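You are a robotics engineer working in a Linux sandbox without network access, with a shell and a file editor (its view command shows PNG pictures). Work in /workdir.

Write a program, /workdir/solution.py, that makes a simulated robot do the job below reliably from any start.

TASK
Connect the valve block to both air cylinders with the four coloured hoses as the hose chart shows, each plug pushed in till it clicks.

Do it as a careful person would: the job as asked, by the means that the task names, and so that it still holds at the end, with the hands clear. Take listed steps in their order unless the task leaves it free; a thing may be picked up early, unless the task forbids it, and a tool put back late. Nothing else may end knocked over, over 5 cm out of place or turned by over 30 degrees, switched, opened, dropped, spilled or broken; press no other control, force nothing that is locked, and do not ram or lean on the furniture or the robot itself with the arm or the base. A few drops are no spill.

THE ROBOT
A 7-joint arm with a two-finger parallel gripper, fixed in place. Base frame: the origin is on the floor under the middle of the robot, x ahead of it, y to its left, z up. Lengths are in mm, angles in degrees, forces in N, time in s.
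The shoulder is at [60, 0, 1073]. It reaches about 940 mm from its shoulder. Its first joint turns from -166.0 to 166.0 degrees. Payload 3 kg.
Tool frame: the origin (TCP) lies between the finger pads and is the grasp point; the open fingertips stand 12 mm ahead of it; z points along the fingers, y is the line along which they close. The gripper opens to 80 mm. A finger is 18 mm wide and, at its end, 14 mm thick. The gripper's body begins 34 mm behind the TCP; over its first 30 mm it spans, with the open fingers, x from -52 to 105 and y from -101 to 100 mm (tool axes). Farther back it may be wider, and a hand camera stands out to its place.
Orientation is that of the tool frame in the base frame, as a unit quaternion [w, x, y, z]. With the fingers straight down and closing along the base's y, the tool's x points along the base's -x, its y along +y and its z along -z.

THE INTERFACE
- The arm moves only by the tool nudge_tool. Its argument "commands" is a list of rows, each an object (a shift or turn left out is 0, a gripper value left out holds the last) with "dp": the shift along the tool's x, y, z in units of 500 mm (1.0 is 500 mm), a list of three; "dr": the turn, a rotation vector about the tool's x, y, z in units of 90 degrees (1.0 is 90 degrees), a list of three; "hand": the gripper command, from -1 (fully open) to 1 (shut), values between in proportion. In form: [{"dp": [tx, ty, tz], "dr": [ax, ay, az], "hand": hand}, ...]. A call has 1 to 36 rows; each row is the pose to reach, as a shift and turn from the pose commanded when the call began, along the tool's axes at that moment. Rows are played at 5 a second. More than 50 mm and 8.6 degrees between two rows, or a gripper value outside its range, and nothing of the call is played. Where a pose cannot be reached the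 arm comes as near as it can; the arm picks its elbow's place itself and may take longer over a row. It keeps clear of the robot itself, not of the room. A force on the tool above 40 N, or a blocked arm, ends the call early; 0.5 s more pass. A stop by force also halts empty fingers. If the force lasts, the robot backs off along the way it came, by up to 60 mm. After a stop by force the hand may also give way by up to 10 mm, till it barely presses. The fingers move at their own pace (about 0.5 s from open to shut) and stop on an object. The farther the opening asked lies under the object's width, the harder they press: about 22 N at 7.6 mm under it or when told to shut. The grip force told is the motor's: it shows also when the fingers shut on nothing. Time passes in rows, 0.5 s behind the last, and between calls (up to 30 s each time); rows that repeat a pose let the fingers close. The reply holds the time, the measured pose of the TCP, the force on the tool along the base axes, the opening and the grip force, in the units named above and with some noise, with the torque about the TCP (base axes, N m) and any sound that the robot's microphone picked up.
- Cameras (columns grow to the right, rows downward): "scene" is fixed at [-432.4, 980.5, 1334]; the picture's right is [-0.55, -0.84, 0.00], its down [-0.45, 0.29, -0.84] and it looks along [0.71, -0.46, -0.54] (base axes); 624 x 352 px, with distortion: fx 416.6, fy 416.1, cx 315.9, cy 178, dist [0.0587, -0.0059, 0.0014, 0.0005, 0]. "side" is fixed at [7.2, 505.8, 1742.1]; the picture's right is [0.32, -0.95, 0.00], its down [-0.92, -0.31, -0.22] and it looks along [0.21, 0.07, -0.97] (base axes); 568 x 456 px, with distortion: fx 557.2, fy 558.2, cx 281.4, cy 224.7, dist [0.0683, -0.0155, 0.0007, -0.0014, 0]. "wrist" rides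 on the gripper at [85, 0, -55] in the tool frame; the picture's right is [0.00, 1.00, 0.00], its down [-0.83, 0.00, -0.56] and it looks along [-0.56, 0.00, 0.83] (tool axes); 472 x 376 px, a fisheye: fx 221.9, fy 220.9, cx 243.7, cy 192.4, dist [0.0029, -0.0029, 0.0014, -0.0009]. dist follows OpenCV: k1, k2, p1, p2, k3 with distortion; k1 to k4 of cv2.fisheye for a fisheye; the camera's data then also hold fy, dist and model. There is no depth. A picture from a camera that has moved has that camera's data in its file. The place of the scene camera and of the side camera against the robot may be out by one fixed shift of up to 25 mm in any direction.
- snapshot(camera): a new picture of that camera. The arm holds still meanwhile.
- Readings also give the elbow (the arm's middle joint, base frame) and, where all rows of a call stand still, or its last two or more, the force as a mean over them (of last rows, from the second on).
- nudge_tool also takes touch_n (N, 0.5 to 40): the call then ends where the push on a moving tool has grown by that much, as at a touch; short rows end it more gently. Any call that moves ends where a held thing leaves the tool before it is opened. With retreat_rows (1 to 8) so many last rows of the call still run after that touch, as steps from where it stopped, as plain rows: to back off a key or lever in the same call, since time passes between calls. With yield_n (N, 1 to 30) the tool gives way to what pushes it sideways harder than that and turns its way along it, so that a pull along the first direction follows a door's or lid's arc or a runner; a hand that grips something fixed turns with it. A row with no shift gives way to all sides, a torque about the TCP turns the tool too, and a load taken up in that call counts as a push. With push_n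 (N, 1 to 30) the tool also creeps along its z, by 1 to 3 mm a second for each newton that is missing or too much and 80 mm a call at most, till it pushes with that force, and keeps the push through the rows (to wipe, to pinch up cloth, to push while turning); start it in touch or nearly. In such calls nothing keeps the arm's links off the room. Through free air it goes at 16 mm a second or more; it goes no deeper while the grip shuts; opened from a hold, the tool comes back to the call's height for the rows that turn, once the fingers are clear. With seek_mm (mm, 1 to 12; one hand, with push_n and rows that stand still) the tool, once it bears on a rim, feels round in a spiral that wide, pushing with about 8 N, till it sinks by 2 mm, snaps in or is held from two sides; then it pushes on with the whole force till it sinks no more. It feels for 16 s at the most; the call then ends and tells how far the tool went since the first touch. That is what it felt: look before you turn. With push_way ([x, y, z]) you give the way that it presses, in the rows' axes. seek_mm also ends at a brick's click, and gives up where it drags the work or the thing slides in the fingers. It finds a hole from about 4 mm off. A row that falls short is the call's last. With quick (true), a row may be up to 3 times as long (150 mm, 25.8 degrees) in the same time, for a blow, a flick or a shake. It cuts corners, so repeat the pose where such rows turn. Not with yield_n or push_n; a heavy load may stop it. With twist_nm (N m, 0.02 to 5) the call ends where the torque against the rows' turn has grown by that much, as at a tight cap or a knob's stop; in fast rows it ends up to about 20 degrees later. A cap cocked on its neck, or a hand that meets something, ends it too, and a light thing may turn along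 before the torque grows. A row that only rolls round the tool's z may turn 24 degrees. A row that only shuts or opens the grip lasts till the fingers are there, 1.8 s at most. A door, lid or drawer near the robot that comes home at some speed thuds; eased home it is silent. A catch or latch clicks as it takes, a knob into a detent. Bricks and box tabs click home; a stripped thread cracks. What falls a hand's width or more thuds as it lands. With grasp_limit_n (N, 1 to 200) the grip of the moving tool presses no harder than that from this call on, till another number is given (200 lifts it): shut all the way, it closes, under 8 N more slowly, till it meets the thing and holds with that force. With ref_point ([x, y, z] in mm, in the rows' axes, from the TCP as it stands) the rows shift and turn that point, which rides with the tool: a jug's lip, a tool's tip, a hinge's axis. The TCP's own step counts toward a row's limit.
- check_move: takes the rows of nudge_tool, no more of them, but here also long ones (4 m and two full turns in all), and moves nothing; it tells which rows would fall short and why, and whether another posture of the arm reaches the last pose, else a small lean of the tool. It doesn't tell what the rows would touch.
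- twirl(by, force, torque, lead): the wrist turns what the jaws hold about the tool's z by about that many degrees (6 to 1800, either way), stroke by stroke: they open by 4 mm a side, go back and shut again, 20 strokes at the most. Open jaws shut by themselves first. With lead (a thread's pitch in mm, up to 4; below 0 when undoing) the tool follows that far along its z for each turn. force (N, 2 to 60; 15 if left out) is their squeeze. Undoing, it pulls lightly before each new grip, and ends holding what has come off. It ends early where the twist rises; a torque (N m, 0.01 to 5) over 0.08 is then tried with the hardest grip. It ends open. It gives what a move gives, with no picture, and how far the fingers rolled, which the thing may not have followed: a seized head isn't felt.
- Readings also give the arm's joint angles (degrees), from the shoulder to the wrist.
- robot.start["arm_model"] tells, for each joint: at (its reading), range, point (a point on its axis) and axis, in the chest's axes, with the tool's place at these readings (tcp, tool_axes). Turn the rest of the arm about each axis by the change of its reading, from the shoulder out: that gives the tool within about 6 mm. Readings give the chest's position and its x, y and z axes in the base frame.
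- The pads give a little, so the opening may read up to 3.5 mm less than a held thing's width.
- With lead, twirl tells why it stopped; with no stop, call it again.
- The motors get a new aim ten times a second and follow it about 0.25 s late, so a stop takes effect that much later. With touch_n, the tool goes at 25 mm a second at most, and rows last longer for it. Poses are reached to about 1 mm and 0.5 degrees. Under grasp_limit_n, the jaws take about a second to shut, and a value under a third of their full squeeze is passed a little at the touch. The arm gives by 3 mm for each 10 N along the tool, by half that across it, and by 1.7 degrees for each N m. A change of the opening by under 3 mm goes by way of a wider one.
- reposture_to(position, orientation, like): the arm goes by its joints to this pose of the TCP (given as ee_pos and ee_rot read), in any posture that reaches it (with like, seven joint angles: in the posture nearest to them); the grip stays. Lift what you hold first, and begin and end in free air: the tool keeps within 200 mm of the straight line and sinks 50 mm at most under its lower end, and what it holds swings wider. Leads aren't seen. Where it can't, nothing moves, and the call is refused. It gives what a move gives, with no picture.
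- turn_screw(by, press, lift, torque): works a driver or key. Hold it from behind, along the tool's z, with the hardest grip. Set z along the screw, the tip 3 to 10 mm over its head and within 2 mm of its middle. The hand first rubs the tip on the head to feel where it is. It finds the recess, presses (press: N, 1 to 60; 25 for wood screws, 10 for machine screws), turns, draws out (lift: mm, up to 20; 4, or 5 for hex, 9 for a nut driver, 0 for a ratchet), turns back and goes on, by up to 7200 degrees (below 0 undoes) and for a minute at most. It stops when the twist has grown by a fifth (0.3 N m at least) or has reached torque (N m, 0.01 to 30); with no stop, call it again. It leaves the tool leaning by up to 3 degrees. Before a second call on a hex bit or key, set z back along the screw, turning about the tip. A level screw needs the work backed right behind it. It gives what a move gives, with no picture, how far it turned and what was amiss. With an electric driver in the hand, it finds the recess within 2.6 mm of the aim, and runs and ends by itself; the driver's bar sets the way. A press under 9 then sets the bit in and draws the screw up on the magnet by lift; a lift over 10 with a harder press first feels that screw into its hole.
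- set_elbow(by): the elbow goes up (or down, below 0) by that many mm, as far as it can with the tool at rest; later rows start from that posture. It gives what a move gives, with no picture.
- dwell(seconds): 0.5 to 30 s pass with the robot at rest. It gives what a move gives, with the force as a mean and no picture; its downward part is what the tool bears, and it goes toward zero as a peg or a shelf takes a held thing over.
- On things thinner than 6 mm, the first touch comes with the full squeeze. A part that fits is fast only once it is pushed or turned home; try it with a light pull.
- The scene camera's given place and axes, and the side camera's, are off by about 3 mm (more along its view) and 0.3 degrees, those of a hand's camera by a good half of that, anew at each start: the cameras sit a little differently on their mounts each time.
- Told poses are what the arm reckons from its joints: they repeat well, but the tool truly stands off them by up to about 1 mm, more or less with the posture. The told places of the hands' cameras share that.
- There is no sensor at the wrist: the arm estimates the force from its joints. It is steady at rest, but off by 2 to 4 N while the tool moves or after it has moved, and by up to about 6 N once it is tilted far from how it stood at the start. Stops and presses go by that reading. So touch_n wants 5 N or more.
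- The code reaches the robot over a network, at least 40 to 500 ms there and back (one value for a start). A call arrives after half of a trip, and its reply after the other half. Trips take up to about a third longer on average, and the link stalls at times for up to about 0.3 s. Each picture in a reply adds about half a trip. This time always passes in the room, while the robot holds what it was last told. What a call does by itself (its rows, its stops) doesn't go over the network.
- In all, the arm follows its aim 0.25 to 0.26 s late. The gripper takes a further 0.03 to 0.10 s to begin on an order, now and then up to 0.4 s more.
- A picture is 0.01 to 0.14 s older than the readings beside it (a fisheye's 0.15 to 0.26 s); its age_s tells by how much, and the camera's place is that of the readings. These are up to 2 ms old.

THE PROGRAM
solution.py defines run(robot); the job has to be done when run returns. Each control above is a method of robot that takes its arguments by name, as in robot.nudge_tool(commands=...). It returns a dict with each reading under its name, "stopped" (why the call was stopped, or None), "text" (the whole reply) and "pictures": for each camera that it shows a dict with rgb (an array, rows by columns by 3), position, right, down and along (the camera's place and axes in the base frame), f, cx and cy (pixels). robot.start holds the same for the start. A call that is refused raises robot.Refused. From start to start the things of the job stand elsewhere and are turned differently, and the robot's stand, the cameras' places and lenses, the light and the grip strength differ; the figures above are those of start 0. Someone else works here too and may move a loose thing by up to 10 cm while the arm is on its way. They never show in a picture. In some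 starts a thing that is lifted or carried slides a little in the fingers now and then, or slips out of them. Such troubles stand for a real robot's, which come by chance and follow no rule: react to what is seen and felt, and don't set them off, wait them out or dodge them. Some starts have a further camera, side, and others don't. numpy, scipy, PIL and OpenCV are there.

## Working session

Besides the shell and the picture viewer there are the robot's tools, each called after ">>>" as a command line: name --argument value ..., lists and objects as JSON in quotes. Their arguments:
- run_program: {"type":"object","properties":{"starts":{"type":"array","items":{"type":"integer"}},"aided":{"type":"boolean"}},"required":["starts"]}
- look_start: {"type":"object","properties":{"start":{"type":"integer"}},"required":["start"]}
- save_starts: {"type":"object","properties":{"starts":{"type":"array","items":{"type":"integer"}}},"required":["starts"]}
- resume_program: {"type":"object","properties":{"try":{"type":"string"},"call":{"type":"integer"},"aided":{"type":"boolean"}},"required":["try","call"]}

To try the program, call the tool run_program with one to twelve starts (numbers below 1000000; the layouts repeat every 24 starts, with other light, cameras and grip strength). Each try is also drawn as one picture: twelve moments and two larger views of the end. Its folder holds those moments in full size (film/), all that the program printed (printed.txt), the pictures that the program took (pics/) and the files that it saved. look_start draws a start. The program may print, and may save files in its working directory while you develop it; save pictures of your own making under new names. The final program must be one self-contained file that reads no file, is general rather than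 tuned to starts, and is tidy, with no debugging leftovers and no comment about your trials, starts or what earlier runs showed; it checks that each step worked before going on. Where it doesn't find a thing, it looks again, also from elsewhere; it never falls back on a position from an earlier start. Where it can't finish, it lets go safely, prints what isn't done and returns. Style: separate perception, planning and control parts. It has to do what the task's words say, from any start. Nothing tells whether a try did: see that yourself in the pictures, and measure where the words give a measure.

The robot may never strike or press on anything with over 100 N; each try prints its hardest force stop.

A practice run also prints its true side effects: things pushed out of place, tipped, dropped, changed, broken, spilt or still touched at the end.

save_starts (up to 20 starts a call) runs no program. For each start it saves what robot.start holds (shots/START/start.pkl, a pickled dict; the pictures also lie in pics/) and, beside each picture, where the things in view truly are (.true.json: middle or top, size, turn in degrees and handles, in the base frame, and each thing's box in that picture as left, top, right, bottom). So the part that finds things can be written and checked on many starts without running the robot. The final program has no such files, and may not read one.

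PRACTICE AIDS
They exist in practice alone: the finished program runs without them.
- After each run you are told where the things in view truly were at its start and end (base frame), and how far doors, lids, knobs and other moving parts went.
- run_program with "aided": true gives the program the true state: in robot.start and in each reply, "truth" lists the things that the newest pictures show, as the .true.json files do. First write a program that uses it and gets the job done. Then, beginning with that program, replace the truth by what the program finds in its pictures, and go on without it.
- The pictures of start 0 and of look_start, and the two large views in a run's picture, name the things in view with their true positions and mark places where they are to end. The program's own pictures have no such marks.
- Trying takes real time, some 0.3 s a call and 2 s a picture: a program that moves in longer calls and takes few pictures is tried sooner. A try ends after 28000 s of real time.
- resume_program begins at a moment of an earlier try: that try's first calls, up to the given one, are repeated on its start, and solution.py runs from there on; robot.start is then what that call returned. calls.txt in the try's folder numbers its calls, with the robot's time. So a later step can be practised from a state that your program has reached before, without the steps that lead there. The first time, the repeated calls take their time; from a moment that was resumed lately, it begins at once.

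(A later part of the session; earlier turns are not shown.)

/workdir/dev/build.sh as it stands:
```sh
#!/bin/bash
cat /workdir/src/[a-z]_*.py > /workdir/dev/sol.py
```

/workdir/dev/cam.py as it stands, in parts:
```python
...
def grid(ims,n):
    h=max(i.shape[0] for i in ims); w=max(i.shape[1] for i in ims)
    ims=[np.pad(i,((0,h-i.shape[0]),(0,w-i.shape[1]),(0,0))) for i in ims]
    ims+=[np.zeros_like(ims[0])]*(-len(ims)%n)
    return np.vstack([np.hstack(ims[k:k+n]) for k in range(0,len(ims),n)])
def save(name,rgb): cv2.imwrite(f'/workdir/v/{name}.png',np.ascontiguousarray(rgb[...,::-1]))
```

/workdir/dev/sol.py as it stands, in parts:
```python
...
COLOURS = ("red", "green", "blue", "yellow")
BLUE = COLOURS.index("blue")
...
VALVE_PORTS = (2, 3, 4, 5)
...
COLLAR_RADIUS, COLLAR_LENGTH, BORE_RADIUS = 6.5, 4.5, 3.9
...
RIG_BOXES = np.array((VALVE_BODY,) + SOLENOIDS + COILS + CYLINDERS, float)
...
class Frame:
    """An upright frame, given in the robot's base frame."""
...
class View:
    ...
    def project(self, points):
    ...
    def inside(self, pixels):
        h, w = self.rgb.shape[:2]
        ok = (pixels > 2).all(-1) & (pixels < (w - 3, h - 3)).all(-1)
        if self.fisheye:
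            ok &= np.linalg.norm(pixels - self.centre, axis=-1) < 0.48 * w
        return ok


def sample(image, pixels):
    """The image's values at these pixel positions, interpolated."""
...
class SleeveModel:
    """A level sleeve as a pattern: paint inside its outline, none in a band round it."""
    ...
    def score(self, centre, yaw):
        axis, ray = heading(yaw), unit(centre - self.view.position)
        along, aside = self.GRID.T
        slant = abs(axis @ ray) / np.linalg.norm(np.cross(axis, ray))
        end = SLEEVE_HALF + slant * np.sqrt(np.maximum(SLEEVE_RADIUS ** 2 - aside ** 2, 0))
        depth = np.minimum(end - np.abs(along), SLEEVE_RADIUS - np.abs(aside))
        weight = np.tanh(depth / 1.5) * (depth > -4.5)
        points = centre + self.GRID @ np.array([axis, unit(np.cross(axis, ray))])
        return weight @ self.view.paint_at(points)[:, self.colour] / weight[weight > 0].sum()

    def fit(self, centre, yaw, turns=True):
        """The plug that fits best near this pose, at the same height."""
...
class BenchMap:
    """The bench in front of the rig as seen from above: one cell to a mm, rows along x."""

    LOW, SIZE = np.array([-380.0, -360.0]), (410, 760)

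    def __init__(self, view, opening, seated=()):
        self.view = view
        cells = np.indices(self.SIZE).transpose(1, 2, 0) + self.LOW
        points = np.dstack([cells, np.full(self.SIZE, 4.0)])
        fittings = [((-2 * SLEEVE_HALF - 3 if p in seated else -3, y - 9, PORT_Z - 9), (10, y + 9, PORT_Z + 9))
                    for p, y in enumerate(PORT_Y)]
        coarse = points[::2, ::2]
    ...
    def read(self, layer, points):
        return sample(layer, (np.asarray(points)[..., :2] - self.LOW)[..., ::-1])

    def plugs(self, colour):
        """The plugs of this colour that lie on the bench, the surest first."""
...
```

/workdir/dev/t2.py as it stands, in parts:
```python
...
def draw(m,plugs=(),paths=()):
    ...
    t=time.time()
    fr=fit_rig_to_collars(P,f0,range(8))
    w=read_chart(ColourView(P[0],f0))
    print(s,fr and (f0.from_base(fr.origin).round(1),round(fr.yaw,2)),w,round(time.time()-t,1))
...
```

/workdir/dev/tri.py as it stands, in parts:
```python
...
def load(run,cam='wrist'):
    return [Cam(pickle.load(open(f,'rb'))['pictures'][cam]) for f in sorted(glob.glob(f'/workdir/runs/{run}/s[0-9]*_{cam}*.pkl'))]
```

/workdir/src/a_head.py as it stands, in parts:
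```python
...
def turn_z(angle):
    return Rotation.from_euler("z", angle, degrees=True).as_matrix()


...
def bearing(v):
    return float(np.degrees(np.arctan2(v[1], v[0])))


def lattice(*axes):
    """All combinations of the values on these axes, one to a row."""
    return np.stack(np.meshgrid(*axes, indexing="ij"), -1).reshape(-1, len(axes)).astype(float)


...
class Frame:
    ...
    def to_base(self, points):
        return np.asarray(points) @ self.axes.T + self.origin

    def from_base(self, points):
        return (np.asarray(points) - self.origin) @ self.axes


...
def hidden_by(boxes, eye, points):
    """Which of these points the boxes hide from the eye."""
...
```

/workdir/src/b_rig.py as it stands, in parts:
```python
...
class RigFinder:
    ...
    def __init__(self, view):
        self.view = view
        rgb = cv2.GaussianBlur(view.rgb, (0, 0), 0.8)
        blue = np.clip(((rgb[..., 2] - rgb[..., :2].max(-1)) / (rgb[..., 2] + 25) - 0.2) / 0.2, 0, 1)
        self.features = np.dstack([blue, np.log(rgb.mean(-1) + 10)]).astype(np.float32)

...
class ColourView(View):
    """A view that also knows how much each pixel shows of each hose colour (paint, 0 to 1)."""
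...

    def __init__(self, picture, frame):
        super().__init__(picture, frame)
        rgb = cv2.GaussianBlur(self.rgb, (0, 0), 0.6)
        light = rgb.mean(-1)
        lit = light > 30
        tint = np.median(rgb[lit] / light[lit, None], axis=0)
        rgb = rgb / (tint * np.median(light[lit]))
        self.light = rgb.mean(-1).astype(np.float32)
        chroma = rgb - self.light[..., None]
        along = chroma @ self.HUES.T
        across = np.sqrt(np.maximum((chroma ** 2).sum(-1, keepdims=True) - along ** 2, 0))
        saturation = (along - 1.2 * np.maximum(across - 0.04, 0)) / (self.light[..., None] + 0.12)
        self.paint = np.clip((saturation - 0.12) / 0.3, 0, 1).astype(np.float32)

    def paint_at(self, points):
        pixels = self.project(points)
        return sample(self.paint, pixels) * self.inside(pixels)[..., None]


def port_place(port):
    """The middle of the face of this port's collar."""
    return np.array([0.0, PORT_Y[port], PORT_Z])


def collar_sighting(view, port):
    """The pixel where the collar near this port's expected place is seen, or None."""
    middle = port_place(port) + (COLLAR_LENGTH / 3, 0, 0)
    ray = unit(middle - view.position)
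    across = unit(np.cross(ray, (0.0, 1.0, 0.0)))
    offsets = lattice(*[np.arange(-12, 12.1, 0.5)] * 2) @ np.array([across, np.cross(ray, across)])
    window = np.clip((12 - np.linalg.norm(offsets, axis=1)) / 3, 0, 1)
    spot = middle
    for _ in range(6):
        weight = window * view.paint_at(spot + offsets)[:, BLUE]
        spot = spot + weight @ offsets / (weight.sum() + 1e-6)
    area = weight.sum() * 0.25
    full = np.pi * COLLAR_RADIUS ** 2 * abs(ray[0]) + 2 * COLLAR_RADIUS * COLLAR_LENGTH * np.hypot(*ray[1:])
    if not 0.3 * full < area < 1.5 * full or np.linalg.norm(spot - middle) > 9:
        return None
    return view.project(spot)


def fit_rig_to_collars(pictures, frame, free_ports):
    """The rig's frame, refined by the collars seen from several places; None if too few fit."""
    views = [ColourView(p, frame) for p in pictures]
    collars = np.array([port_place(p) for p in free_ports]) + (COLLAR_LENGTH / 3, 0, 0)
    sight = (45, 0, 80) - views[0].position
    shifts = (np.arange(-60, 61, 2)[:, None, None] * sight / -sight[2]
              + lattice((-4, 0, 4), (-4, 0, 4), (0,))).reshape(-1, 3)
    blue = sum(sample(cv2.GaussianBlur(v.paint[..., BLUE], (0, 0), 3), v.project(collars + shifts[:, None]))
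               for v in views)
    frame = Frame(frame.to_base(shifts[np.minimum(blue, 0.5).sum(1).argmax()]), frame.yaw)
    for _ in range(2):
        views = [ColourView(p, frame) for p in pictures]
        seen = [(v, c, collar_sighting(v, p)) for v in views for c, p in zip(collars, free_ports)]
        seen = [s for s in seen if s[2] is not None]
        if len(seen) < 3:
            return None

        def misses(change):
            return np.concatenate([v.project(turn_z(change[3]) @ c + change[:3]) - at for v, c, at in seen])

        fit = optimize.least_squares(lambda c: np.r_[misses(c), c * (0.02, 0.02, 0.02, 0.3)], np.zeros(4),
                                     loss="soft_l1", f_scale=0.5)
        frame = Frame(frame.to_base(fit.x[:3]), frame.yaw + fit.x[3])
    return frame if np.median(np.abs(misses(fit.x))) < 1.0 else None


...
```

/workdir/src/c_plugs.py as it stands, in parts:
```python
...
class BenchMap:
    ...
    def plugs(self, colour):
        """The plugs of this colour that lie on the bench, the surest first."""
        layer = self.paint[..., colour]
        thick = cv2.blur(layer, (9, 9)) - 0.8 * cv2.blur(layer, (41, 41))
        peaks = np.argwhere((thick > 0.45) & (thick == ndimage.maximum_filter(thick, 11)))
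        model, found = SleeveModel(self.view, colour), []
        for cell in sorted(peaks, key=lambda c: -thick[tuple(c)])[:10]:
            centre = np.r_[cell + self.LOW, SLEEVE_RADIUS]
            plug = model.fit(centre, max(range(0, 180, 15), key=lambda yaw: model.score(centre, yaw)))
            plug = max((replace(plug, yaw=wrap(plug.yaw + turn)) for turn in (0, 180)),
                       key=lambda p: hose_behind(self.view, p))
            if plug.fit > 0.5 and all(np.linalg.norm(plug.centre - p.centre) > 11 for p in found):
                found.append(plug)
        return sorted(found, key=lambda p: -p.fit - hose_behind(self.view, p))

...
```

View /workdir/v/a.png

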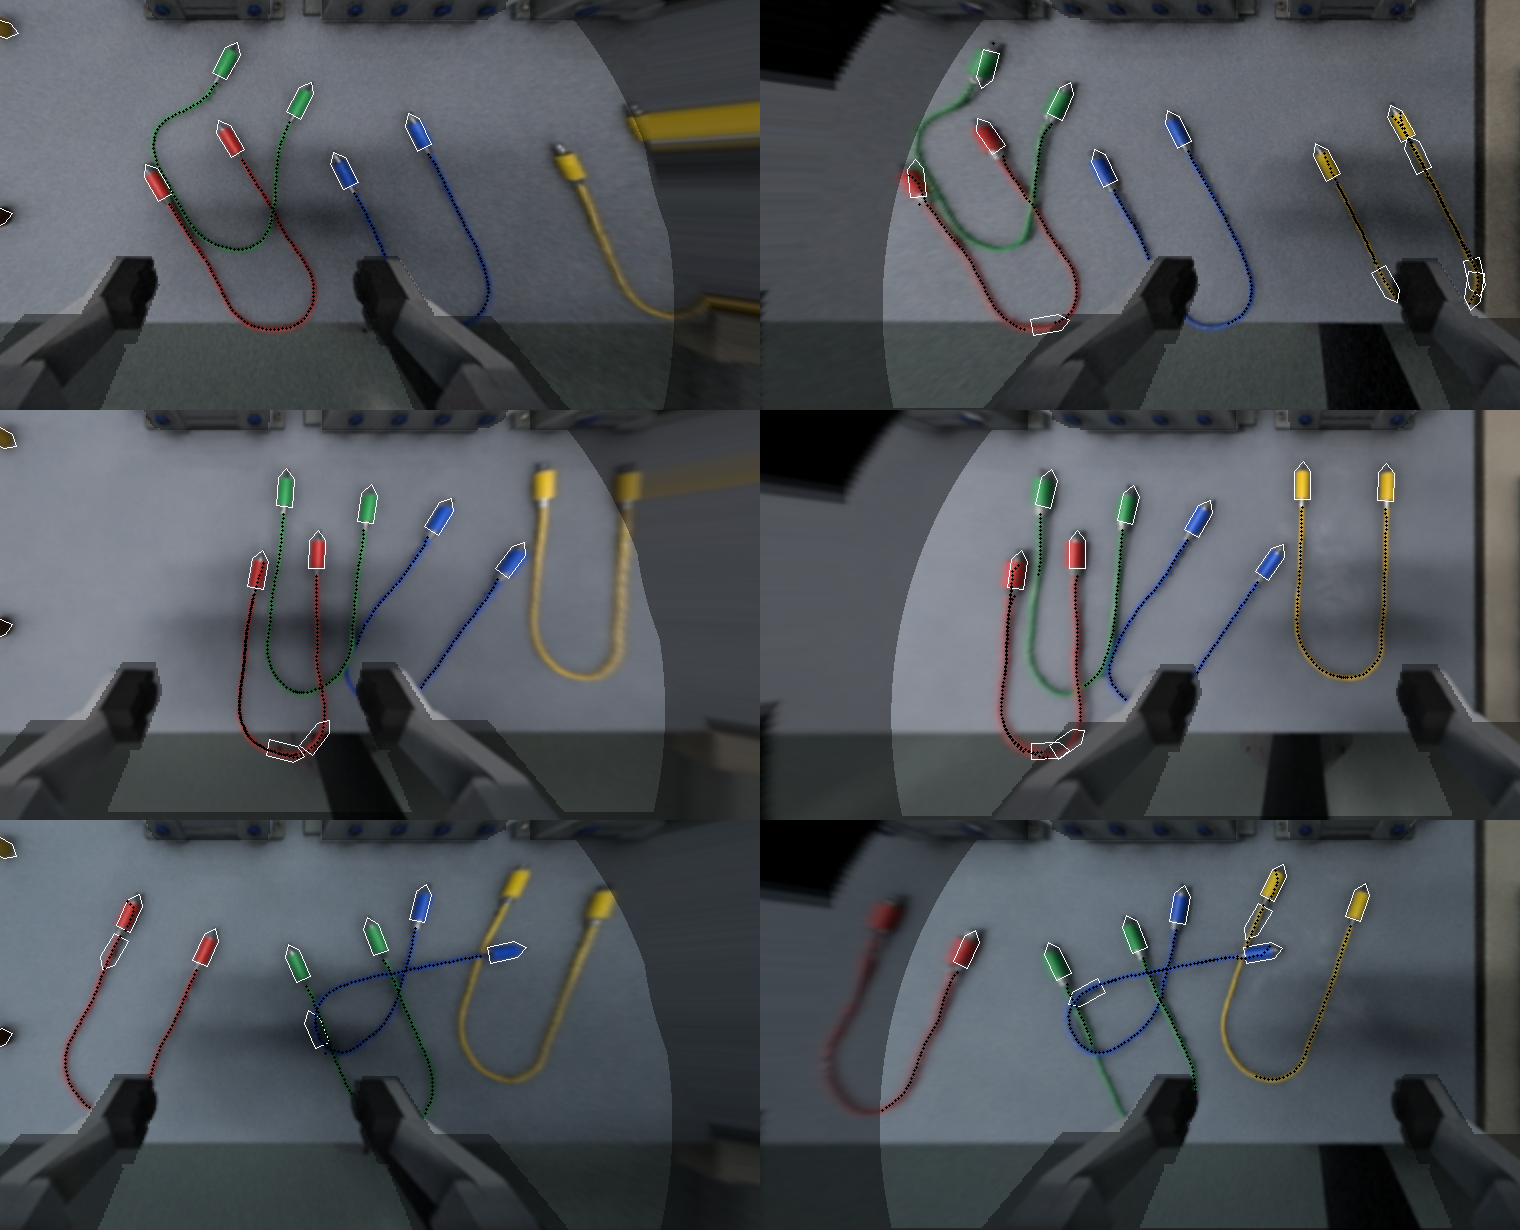

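```bash
cd /workdir/src; python3 - <<'E'
s=open('b_rig.py').read()
s=s.replace('''        self.paint = np.clip((saturation - 0.12) / 0.3, 0, 1).astype(np.float32)

    def paint_at(self, points):
        pixels = self.project(points)
        return sample(self.paint, pixels) * self.inside(pixels)[..., None]
''','''        self.saturation = np.maximum(saturation, 0).astype(np.float32)
        self.paint = np.clip((self.saturation - 0.12) / 0.3, 0, 1)

    def saturation_at(self, points):
        pixels = self.project(points)
        return sample(self.saturation, pixels) * self.inside(pixels)[..., None]

    def paint_at(self, points):
        return np.clip((self.saturation_at(points) - 0.12) / 0.3, 0, 1)
''')
open('b_rig.py','w').write(s)
s=open('c_plugs.py').read()
s=s.replace('''        return weight @ self.view.paint_at(points)[:, self.colour] / weight[weight > 0].sum()
''','''        saturation = self.view.saturation_at(points)
        full = max(np.median(saturation[depth > 3.5, self.colour]), 0.35)
        paint = np.clip((saturation / full - 0.3) / 0.4, 0, 1)
        covered = np.delete(paint, self.colour, 1).max(1) * (weight > 0)
        return weight @ np.maximum(paint[:, self.colour], 0.5 * covered) / weight[weight > 0].sum()
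''')
s=s.replace("(410, 760)","(410, 720)")
open('c_plugs.py','w').write(s)
E
cd ../dev; ./build.sh; python3 t2.py | grep -v array | sed 's/([^)]*)//g'; cat > t3.py <<'E'
from cam import *
from sol import *
ims=[]
for s in (31,33,25):
    p=pickle.load(open(f'/workdir/runs/013_start{s}/s000_wrist.pkl','rb'))['pictures']['wrist']
    v=ColourView(p,Frame(*pickle.load(open(f'/workdir/v/fr{s}.pkl','rb'))))
    m=(v.paint>0.4)@np.array([[255,0,0],[0,255,0],[0,0,255],[255,255,0]])
    ims+=[p['rgb'][:170],m.clip(0,255).astype(np.uint8)[:170]]
save('a',grid(ims,2))
E
python3 t3.py
```

```text
   1.6  r0.97/1.0 r0.97/1.0 g0.92/1.0 g0.90/0.9 b0.91/1.0 b0.90/1.0 y0.92/1.0 y0.84/0.9 y0.84/0.8 y0.60/1.0 y0.53/1.0 y0.67/0.9 y0.52/1.0 y0.57/0.8
   1.8  r0.84/1.0 r0.85/0.9 r0.54/1.0 r0.65/0.3 g0.92/1.0 g0.93/1.0 g0.55/1.0 g0.50/0.8 b0.88/1.0 y0.96/1.0 y0.95/1.0 y0.70/1.0
   1.8  r0.97/1.0 r0.96/1.0 r0.54/0.0 g0.90/1.0 g0.94/0.9 b0.89/1.0 b0.88/1.0 b0.53/1.0 b0.52/0.0 y0.93/1.0 y0.61/1.0 y0.53/1.0 y0.53/1.0 y0.52/1.0 y0.69/0.4
   1.8  r0.93/1.0 r0.89/1.0 g0.94/1.0 g0.88/0.8 b0.95/1.0 b0.95/1.0 y0.96/1.0 y0.95/1.0
   1.5  r0.96/1.0 r0.96/1.0 r0.66/1.0 g0.93/0.9 g0.93/0.9 b0.92/1.0 b0.91/1.0 b0.53/1.0 y0.87/1.0 y0.64/1.0 y0.60/0.9 y0.63/0.8 y0.74/0.5 y0.75/0.3
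   1.8  r0.78/0.9 r0.55/0.8 r0.72/0.6 r0.64/0.5 r0.55/0.1 g0.87/0.4 b0.92/1.0 b0.89/1.0 b0.50/0.0 y0.95/1.0 y0.95/1.0 y0.52/1.0 y0.64/0.7 y0.68/0.2
   1.7  r0.95/1.0 r0.94/1.0 g0.94/0.8 g0.95/0.8 b0.87/1.0 b0.87/1.0 y0.92/1.0 y0.91/1.0 y0.56/1.0 y0.52/1.0 y0.56/0.9 y0.50/1.0 y0.51/0.0
   1.7  r0.90/1.0 r0.61/1.0 r0.53/0.8 g0.96/0.8 g0.92/0.8 b0.95/1.0 b0.94/1.0 b0.55/1.0 y0.97/1.0 y0.97/1.0 y0.54/1.0 y0.51/1.0 y0.56/0.7 y0.53/0.1
   1.8  r0.95/1.0 r0.94/1.0 r0.63/0.2 g0.95/1.0 g0.98/0.9 g0.57/0.2 b0.94/1.0 b0.55/1.0 y0.87/1.0 y0.85/1.0 y0.85/1.0 y0.65/1.0 y0.62/1.0 y0.60/1.0 y0.59/1.0 y0.85/0.7
   1.7  r0.83/1.0 r0.84/1.0 r0.60/1.0 r0.54/1.0 g0.92/0.8 g0.93/0.7 b0.95/1.0 b0.92/1.0 y0.93/1.0 y0.92/1.0 y0.63/1.0 y0.60/1.0 y0.52/1.0
   1.7  r0.97/1.0 r0.96/1.0 r0.52/0.9 g0.89/1.0 g0.88/1.0 b0.94/1.0 y0.89/1.0 y0.64/1.0 y0.55/1.0 y0.52/1.0 y0.52/1.0 y0.69/0.4 y0.70/0.3
   1.7  r0.85/1.0 r0.85/0.8 r0.55/1.0 r0.53/1.0 r0.56/1.0 r0.53/1.0 r0.50/0.9 r0.52/0.9 g0.94/1.0 g0.92/0.9 b0.96/1.0 y0.94/1.0 y0.94/1.0 y0.53/1.0 y0.50/1.0 y0.51/0.0
   1.9  r0.97/1.0 r0.95/1.0 g0.90/0.8 b0.86/1.0 b0.53/1.0 b0.57/0.9 b0.54/0.5 b0.56/0.0 b0.54/0.0 y0.89/1.0 y0.63/1.0 y0.50/1.0 y0.55/0.8 y0.60/0.4 y0.70/0.2
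   1.8  r0.93/1.0 r0.61/1.0 r0.52/1.0 r0.69/0.3 g0.92/0.5 b0.94/1.0 b0.93/1.0 y0.92/1.0 y0.92/1.0
   1.6  r0.98/1.0 r0.97/1.0 r0.53/1.0 r0.51/1.0 r0.56/0.6 r0.51/0.1 g0.95/0.7 g0.97/0.7 b0.89/1.0 y0.91/0.9 y0.80/1.0 y0.63/1.0 y0.89/0.4 y0.54/0.7 y0.59/0.6
   1.6  r0.55/0.8 r0.90/0.3 r0.51/0.6 r0.51/0.5 r0.77/0.1 g0.97/0.7 g0.95/0.6 g0.61/0.3 b0.92/1.0 y0.96/1.0 y0.95/1.0 y0.68/0.3
   1.8  r0.94/1.0 r0.94/1.0 r0.54/0.1 g0.94/0.7 g0.95/0.6 b0.88/1.0 b0.86/1.0 b0.56/1.0 b0.51/1.0 b0.53/1.0 b0.50/0.7 b0.52/0.3 b0.66/0.1 y0.89/0.9 y0.63/1.0 y0.61/0.8 y0.79/0.6 y0.80/0.2
   1.8  r0.65/1.0 r0.57/1.0 r0.87/0.5 r0.52/0.8 r0.52/0.7 r0.87/0.3 r0.78/0.4 g0.79/0.9 g0.77/0.6 b0.94/1.0 b0.92/1.0 b0.50/1.0 b0.55/0.1 y0.96/1.0 y0.96/1.0 y0.57/1.0 y0.55/1.0 y0.50/0.7
   1.7  r0.93/1.0 r0.93/1.0 g0.92/0.9 g0.93/0.9 b0.93/1.0 y0.91/0.9 y0.63/1.0 y0.57/1.0 y0.71/0.7 y0.55/0.6 y0.72/0.3
   1.6  r0.88/1.0 r0.55/1.0 r0.51/1.0 r0.52/0.9 r0.55/0.4 r0.62/0.3 g0.94/0.9 g0.90/0.6 b0.94/1.0 y0.97/1.0 y0.96/1.0 y0.59/1.0 y0.57/1.0 y0.56/1.0 y0.52/1.0 y0.66/0.7
   1.7  r0.96/1.0 r0.96/1.0 r0.54/1.0 r0.52/1.0 r0.50/1.0 g0.95/0.9 g0.95/0.4 b0.90/1.0 b0.73/1.0 y0.86/1.0 y0.84/1.0 y0.65/1.0 y0.58/1.0 y0.60/0.9 y0.55/0.7 y0.59/0.5
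   1.5  r0.84/0.7 r0.58/0.5 r0.58/0.5 r0.67/0.1 g0.85/0.4 g0.83/0.3 b0.92/1.0 b0.91/1.0 y0.93/1.0 y0.92/1.0 y0.52/1.0 y0.52/1.0 y0.50/1.0 y0.52/0.7
```

View /workdir/v/a.png

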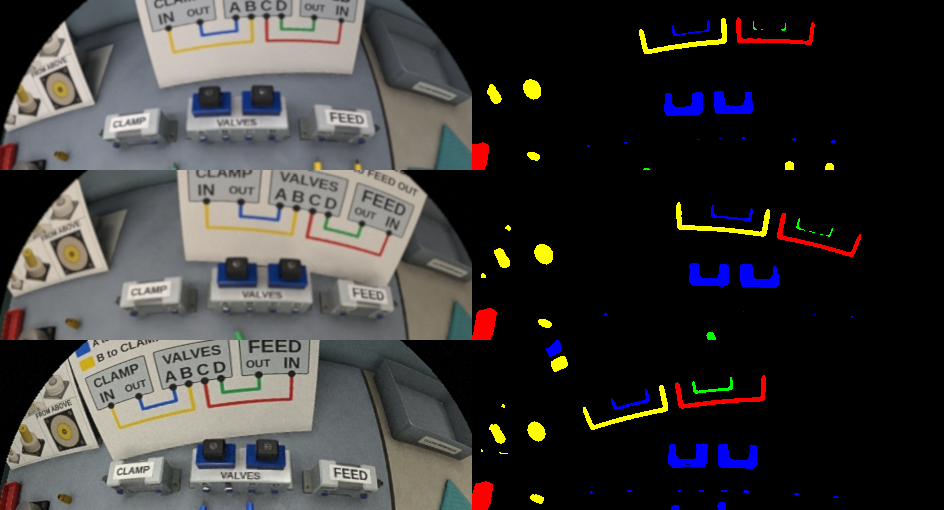

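```bash
cd /workdir/dev; cat > t3.py <<'E'
from t2 import *
ims=[]
for s,k in ((29,1),(31,1)):
    d=pickle.load(open(f'/workdir/runs/013_start{s}/s00{k}_wrist.pkl','rb')); p=d['pictures']['wrist']
    fr=Frame(*pickle.load(open(f'/workdir/v/fr{s}.pkl','rb')))
    m=BenchMap(ColourView(p,fr),80); plugs=[p for c in range(4) for p in m.plugs(c)]
    ims+=[draw(m,plugs)[:300],(m.paint@np.array([[255,0,0],[0,255,0],[0,0,255],[255,255,0]])).clip(0,255).astype(np.uint8)[::-1,::-1][:300]]
    for t in d['truth']:
        if t['name']=='blue plug':
            c=fr.from_base(t['centre']); print(c,SleeveModel(m.view,2).fit(c,t['yaw']+90-fr.yaw))
save('a',grid(ims,2))
E
python3 t3.py
```

```text
[-59.16304541 -40.92574129   6.        ] Plug(colour=2, centre=array([-56.82924529, -40.91691201,   6.        ]), yaw=np.float64(4.09545581422306), fit=np.float64(0.9461393703800234))
[ -83.99958151 -126.88006914    6.        ] Plug(colour=2, centre=array([ -82.33362144, -126.29952083,    6.        ]), yaw=np.float64(6.677120517797169), fit=np.float64(0.9439645152950132))
[-80.01109312 -41.43062655   6.        ] Plug(colour=2, centre=array([-78.01106635, -43.04783953,   6.        ]), yaw=np.float64(-31.253569644571144), fit=np.float64(0.8720386457525472))
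[-122.07661398 -113.76659239    6.        ] Plug(colour=2, centre=array([-121.90165663, -116.11991994,    6.        ]), yaw=np.float64(-36.62919079340657), fit=np.float64(0.8443065445545277))
```

View /workdir/v/a.png

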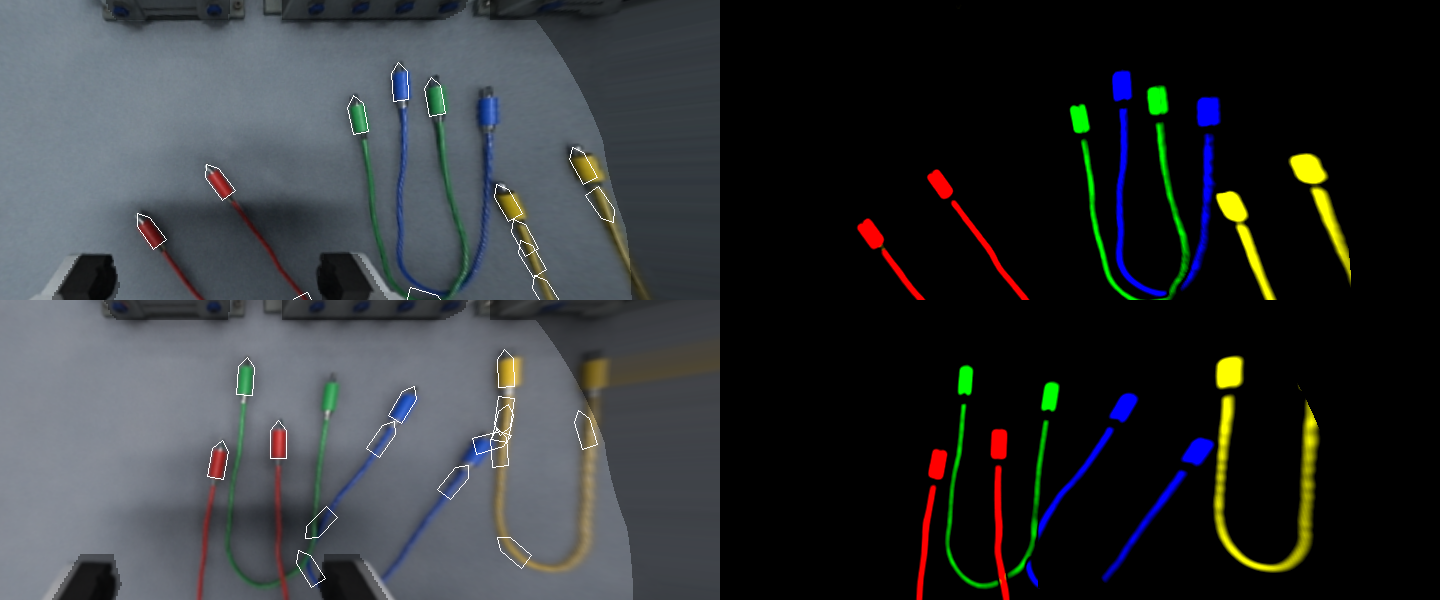

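```bash
cd /workdir/src; python3 - <<'E'
s=open('b_rig.py').read()
s=s.replace('''    def __init__(self, picture, frame):
        super().__init__(picture, frame)
        rgb = cv2.GaussianBlur(self.rgb, (0, 0), 0.6)
        light = rgb.mean(-1)
        lit = light > 30
''','''    def __init__(self, picture, frame, on_paper=False):
        super().__init__(picture, frame)
        rgb = cv2.GaussianBlur(self.rgb, (0, 0), 0.6)
        light = rgb.mean(-1)
        lit = light >= np.percentile(light, 85 if on_paper else 25)
''')
s=s.replace("        self.light = rgb.mean(-1).astype(np.float32)\n        chroma = rgb - self.light[..., None]","        light = rgb.mean(-1, keepdims=True)\n        chroma = rgb - light")
s=s.replace("(self.light[..., None] + 0.12)","(light + 0.12)")
a=s.index("def fit_rig_to_collars")
s=s[:a]+'''def fit_rig_to_collars(pictures, frame, ports, height_known):
    """The rig's frame, refined by these ports' collars as seen from several places; None if they don't fit."""
    collars = np.array([collar_place(p) for p in ports])
    views = [ColourView(p, frame) for p in pictures]
    sight = (45, 0, 80) - views[0].position
    heights = np.zeros(1) if height_known else np.arange(-60, 61, 2)
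    shifts = (heights[:, None, None] * sight / -sight[2] + lattice(*[np.arange(-9, 10, 3)] * 2, (0,))).reshape(-1, 3)
    blue = [sample(cv2.GaussianBlur(v.paint[..., BLUE], (0, 0), 3), v.project(collars + shifts[:, None]))
            for v in views]
    frame = Frame(frame.to_base(shifts[np.minimum(blue, 0.5).sum((0, 2)).argmax()]), frame.yaw)
    stiffness = (0.02, 0.02, 100 if height_known else 0.02, 0.3)
    for _ in range(2):
        views = [ColourView(p, frame) for p in pictures]
        seen = [(v, collar_place(p), collar_sighting(v, p)) for v in views for p in ports]
        seen = [s for s in seen if s[2] is not None]
        if len(seen) < 3:
            return None

        def misses(change):
            return np.concatenate([v.project(turn_z(change[3]) @ c + change[:3]) - at for v, c, at in seen])

        change = optimize.least_squares(lambda c: np.r_[misses(c), c * stiffness], np.zeros(4),
                                        loss="soft_l1", f_scale=0.5).x
        frame = Frame(frame.to_base(change[:3]), frame.yaw + change[3])
    return frame if np.median(np.abs(misses(change))) < 1.0 else None


def read_chart(picture, frame):
    """The colour that belongs in each port, or None if the chart can't be made out.

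    The chart draws the ports in a row, in the rig's order, and each hose as a U under two of them.
    """
    view = ColourView(picture, frame, on_paper=True)
    rays = view.rays(np.indices(view.rgb.shape[:2]).transpose(1, 2, 0)[..., ::-1])
    wall = view.position + rays * ((130 - view.position[0]) / np.maximum(rays[..., :1], 1e-3))
    behind_rig = (wall[..., 2] > -30) & (np.abs(wall[..., 1]) < 380)
    behind_rig &= ~hidden_by(RIG_BOXES + [[-5], [5]], view.position, wall)
    legs = []
    for colour in range(len(COLOURS)):
        count, labels = cv2.connectedComponents(((view.saturation[..., colour] > 0.14) & behind_rig).astype(np.uint8))
        shapes = [np.column_stack(np.nonzero(labels == k)[::-1]) for k in range(1, count)]
        shapes = [s for s in shapes if len(s) > 40 and is_u_shaped(s)]
        if not shapes:
            return None
        legs += [(top[0], colour) for top in leg_tops(max(shapes, key=len))]
    wiring = [colour for _, colour in sorted(legs)]
    return wiring if len({wiring[p] for p in VALVE_PORTS}) == len(COLOURS) else None


def leg_tops(pixels):
    """The highest spots of the left and of the right half of a shape."""
    left = pixels[:, 0] < (pixels[:, 0].min() + pixels[:, 0].max()) / 2
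    return np.array([half[half[:, 1] <= half[:, 1].min() + 2].mean(0) for half in (pixels[left], pixels[~left])])


def is_u_shaped(pixels):
    if np.ptp(pixels[:, 0]) < 15 or len(pixels) > 0.7 * cv2.contourArea(cv2.convexHull(pixels)):
        return False
    tops = leg_tops(pixels)
    mouth = np.linalg.norm(pixels - tops.mean(0), axis=1).min()
    return mouth > 4 and abs(bearing(tops[1] - tops[0])) < 35 and pixels[:, 1].mean() > tops[:, 1].mean()

'''
s=s.replace('''def collar_sighting(view, port):
    """The pixel where the collar near this port's expected place is seen, or None."""
    middle = port_place(port) + (COLLAR_LENGTH / 3, 0, 0)
''','''def collar_place(port):
    """The middle of what is seen of this port's collar from in front and above."""
    return port_place(port) + (COLLAR_LENGTH / 3, 0, 0)


def collar_sighting(view, port):
    """The pixel where the collar near this port's expected place is seen, or None."""
    middle = collar_place(port)
''')
open('b_rig.py','w').write(s)
s=open('c_plugs.py').read()
s=s.replace('''        thick = cv2.blur(layer, (9, 9)) - 0.8 * cv2.blur(layer, (41, 41))
        peaks = np.argwhere((thick > 0.45) & (thick == ndimage.maximum_filter(thick, 11)))
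''','''        thick = cv2.GaussianBlur(layer, (0, 0), 5) * (cv2.blur(layer, (51, 51)) < 0.6)
        peaks = np.argwhere((thick > 0.5) & (thick == ndimage.maximum_filter(thick, 11)))
''').replace("[:10]","[:8]").replace("plug.fit > 0.5 and all","plug.fit > 0.6 and all")
open('c_plugs.py','w').write(s)
E
cd ../dev; ./build.sh; sed -i 's/range(8))$/range(8),True)/; s/read_chart(ColourView(P\[0\],f0))/read_chart(P[0],f0)/' t2.py; python3 t2.py | sed 's/np.float64//' | cut -c1-200
```

```text
25 (array([ 1.1,  2.5, -0. ]), (44.97)) [3, 2, 2, 3, 0, 1, 1, 0] 0.6
   0.8  r0.96/1.0(2,1) r0.96/1.0(3,1) g0.92/1.0(2,-1) g0.89/0.9(2,-2) b0.90/1.0(2,-2) b0.89/1.0(2,-0) y0.92/1.0(3,-4) y0.91/0.9(3,-5) y0.81/0.8(119,-130) y0.84/0.8(69,-176) y0.69/0.8(158,25)
   0.8  r0.83/1.0(2,5) r0.84/0.9(1,8) r0.64/0.3(23,189) r0.64/0.3(73,172) g0.91/1.0(2,1) g0.92/0.9(2,2) b0.89/1.0(2,5) b0.88/1.0(2,2) y0.96/1.0(4,-0) y0.95/1.0(3,-1) y0.63/0.5(70,174)
26 (array([ 1.2, -1.3, -0. ]), (45.07)) [3, 2, 2, 3, 0, 1, 1, 0] 0.5
   0.7  r0.96/1.0(1,-1) r0.95/1.0(1,-1) g0.89/1.0(0,-1) g0.94/0.9(0,-2) b0.88/1.0(1,-2) b0.87/1.0(0,-3) y0.93/1.0(1,-3) y0.61/1.0(-36,1) y0.69/0.4(125,-118) y0.69/0.4(-47,184)
   0.7  r0.92/1.0(1,1) r0.89/1.0(1,2) g0.94/1.0(1,0) g0.87/0.8(0,2) b0.95/1.0(1,-0) b0.95/1.0(1,-1) y0.96/1.0(1,-1) y0.95/1.0(1,-2)
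27 (array([1.3, 0.8, 0. ]), (-0.05)) [3, 2, 2, 3, 0, 1, 1, 0] 0.5
   0.6  r0.96/1.0(0,-2) r0.96/1.0(1,-2) g0.93/0.9(2,-2) g0.93/0.9(1,-2) b0.92/1.0(2,-2) b0.91/1.0(1,-2) y0.87/1.0(2,-3) y0.64/1.0(-40,7) y0.74/0.8(133,-48)
   0.7  r0.78/1.0(-2,-1) r0.61/0.8(104,-150) r0.72/0.6(-2,-3) g0.88/0.4(3,-1) g0.86/0.0(-1,1) b0.92/1.0(-1,-1) b0.89/1.0(-1,-1) y0.95/1.0(1,-2) y0.95/1.0(1,-2) y0.67/0.1(-149,-95)
28 (array([ 1.4, -1.5,  0. ]), (45.27)) [3, 2, 2, 3, 0, 1, 1, 0] 0.5
   0.7  r0.96/1.0(0,-3) r0.95/1.0(0,-3) g0.95/0.8(-2,-3) g0.95/0.7(-1,-3) b0.88/1.0(-3,-4) b0.87/1.0(-3,-5) y0.92/1.0(-2,-4) y0.91/1.0(-3,-3)
   0.6  r0.90/1.0(3,-3) r0.88/1.0(3,-3) r0.62/0.9(-93,165) g0.96/0.8(1,-4) g0.93/0.8(2,-3) b0.95/1.0(-0,-5) b0.94/1.0(0,-4) y0.97/1.0(1,-4) y0.97/1.0(0,-3)
29 (array([1.9, 0.1, 0. ]), (44.95)) [3, 2, 2, 3, 0, 1, 1, 0] 0.5
   0.8  r0.96/1.0(-1,0) r0.95/1.0(-1,-1) r0.63/0.3(-135,-116) g0.95/1.0(-2,-1) g0.98/0.9(-1,0) b0.95/1.0(-2,-0) b0.94/1.0(-2,-1) y0.87/1.0(1,0) y0.86/1.0(1,1) y0.85/1.0(135,-44) y0.65/1.0(-39,5) y0.60
   0.7  r0.84/1.0(-6,-2) r0.85/1.0(-5,-3) r0.61/0.8(-128,12) g0.93/0.8(-4,-2) g0.94/0.7(-3,-2) b0.95/1.0(-3,-2) b0.93/1.0(-4,-2) y0.94/1.0(-1,-0) y0.93/1.0(-1,-0) y0.63/1.0(-141,30)
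30 (array([ 2. , -0.5, -0. ]), (45.03)) [3, 2, 2, 3, 0, 1, 1, 0] 0.5
   0.8  r0.96/1.0(3,1) r0.96/1.0(2,1) g0.87/1.0(3,-2) g0.87/1.0(2,-1) b0.93/1.0(2,-4) b0.93/1.0(1,-6) y0.89/1.0(2,-7) y0.64/1.0(-39,0) y0.70/0.4(105,-145) y0.68/0.4(27,-188)
   0.8  r0.84/1.0(2,4) r0.66/0.2(110,141) r0.84/0.0(-3,-4) g0.93/1.0(2,2) g0.91/0.9(2,3) b0.96/1.0(2,-0) b0.95/1.0(2,1) y0.94/1.0(2,-1) y0.94/1.0(2,-3)
31 (array([ 2.5, -0. ,  0. ]), (44.88)) [3, 2, 2, 3, 0, 1, 1, 0] 0.5
   0.7  r0.98/1.0(2,-1) r0.96/1.0(2,-1) r0.62/0.1(100,150) g0.91/0.9(-1,-1) g0.92/0.8(-1,-0) b0.87/1.0(-2,0) b0.84/1.0(-1,1) y0.89/1.0(-0,2) y0.64/1.0(-37,-7) y0.61/0.6(63,3) y0.71/0.3(121,-136)
   0.7  r0.94/1.0(2,-6) r0.90/0.9(4,-7) r0.62/1.0(51,-169) g0.93/0.5(1,-5) g0.90/0.3(0,-6) b0.95/1.0(4,-2) b0.93/1.0(3,-4) y0.93/1.0(-1,-2) y0.93/1.0(-1,-1)
32 (array([-0.4,  0.2, -0. ]), (45.0)) [3, 2, 2, 3, 0, 1, 1, 0] 0.5
   0.6  r0.97/1.0(2,-1) r0.97/1.0(2,-0) g0.95/0.7(3,-3) g0.97/0.7(3,-3) b0.89/1.0(2,-3) b0.87/0.9(1,-5) y0.90/0.9(3,-5) y0.62/1.0(-38,11) y0.88/0.4(-77,170)
   0.6  r0.89/0.3(2,2) r0.76/0.1(99,154) g0.97/0.7(2,-1) g0.95/0.6(2,0) g0.61/0.3(-118,-146) b0.92/1.0(1,-2) b0.91/1.0(1,-0) y0.96/1.0(2,-3) y0.95/1.0(3,-3)
33 (array([3.5, 0.9, 0. ]), (45.02)) [3, 2, 2, 3, 0, 1, 1, 0] 0.5
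   0.7  r0.96/1.0(3,-0) r0.95/1.0(2,-2) g0.95/0.7(-0,3) g0.96/0.6(-1,2) b0.89/1.0(5,5) b0.88/1.0(5,3) y0.89/0.9(4,8) y0.65/1.0(-40,-10) y0.62/0.7(-74,-2)
   0.9  r0.70/1.0(64,-175) r0.66/1.0(135,-88) r0.89/0.5(2,-5) r0.79/0.5(115,143) r0.88/0.3(1,-4) g0.81/0.8(-6,-2) g0.79/0.6(-5,-3) b0.95/1.0(0,-0) b0.92/1.0(0,-2) y0.95/1.0(2,1) y0.94/1.0(2,3)
34 (array([ 1.7,  2.5, -0. ]), (45.05)) [3, 2, 2, 3, 0, 1, 1, 0] 0.5
   0.7  r0.93/1.0(1,-0) r0.92/1.0(1,-1) g0.92/0.9(1,-0) g0.92/0.9(1,-1) b0.93/1.0(0,-2) b0.90/1.0(0,-2) y0.91/0.9(3,-3) y0.63/1.0(-38,2) y0.71/0.6(132,-93)
   0.7  r0.88/1.0(1,1) r0.86/0.2(0,2) g0.94/0.9(1,2) g0.90/0.6(1,2) b0.94/1.0(-0,0) b0.93/1.0(-0,0) y0.97/1.0(1,-0) y0.96/1.0(1,-2) y0.65/0.7(-158,-77)
35 (array([-1. , -0.6, -0. ]), (0.02)) [3, 2, 2, 3, 0, 1, 1, 0] 0.5
   0.8  r0.96/1.0(3,-0) r0.96/1.0(3,1) g0.94/0.9(2,-2) g0.95/0.4(3,-2) b0.89/1.0(2,-2) b0.73/1.0(3,1) y0.85/1.0(2,-4) y0.84/1.0(2,-3) y0.64/1.0(-40,-5)
   0.5  r0.84/0.7(3,2) g0.84/0.4(1,-0) g0.82/0.3(1,0) b0.92/1.0(3,1) b0.91/1.0(3,-0) y0.93/1.0(2,-0) y0.92/1.0(2,-1)
```

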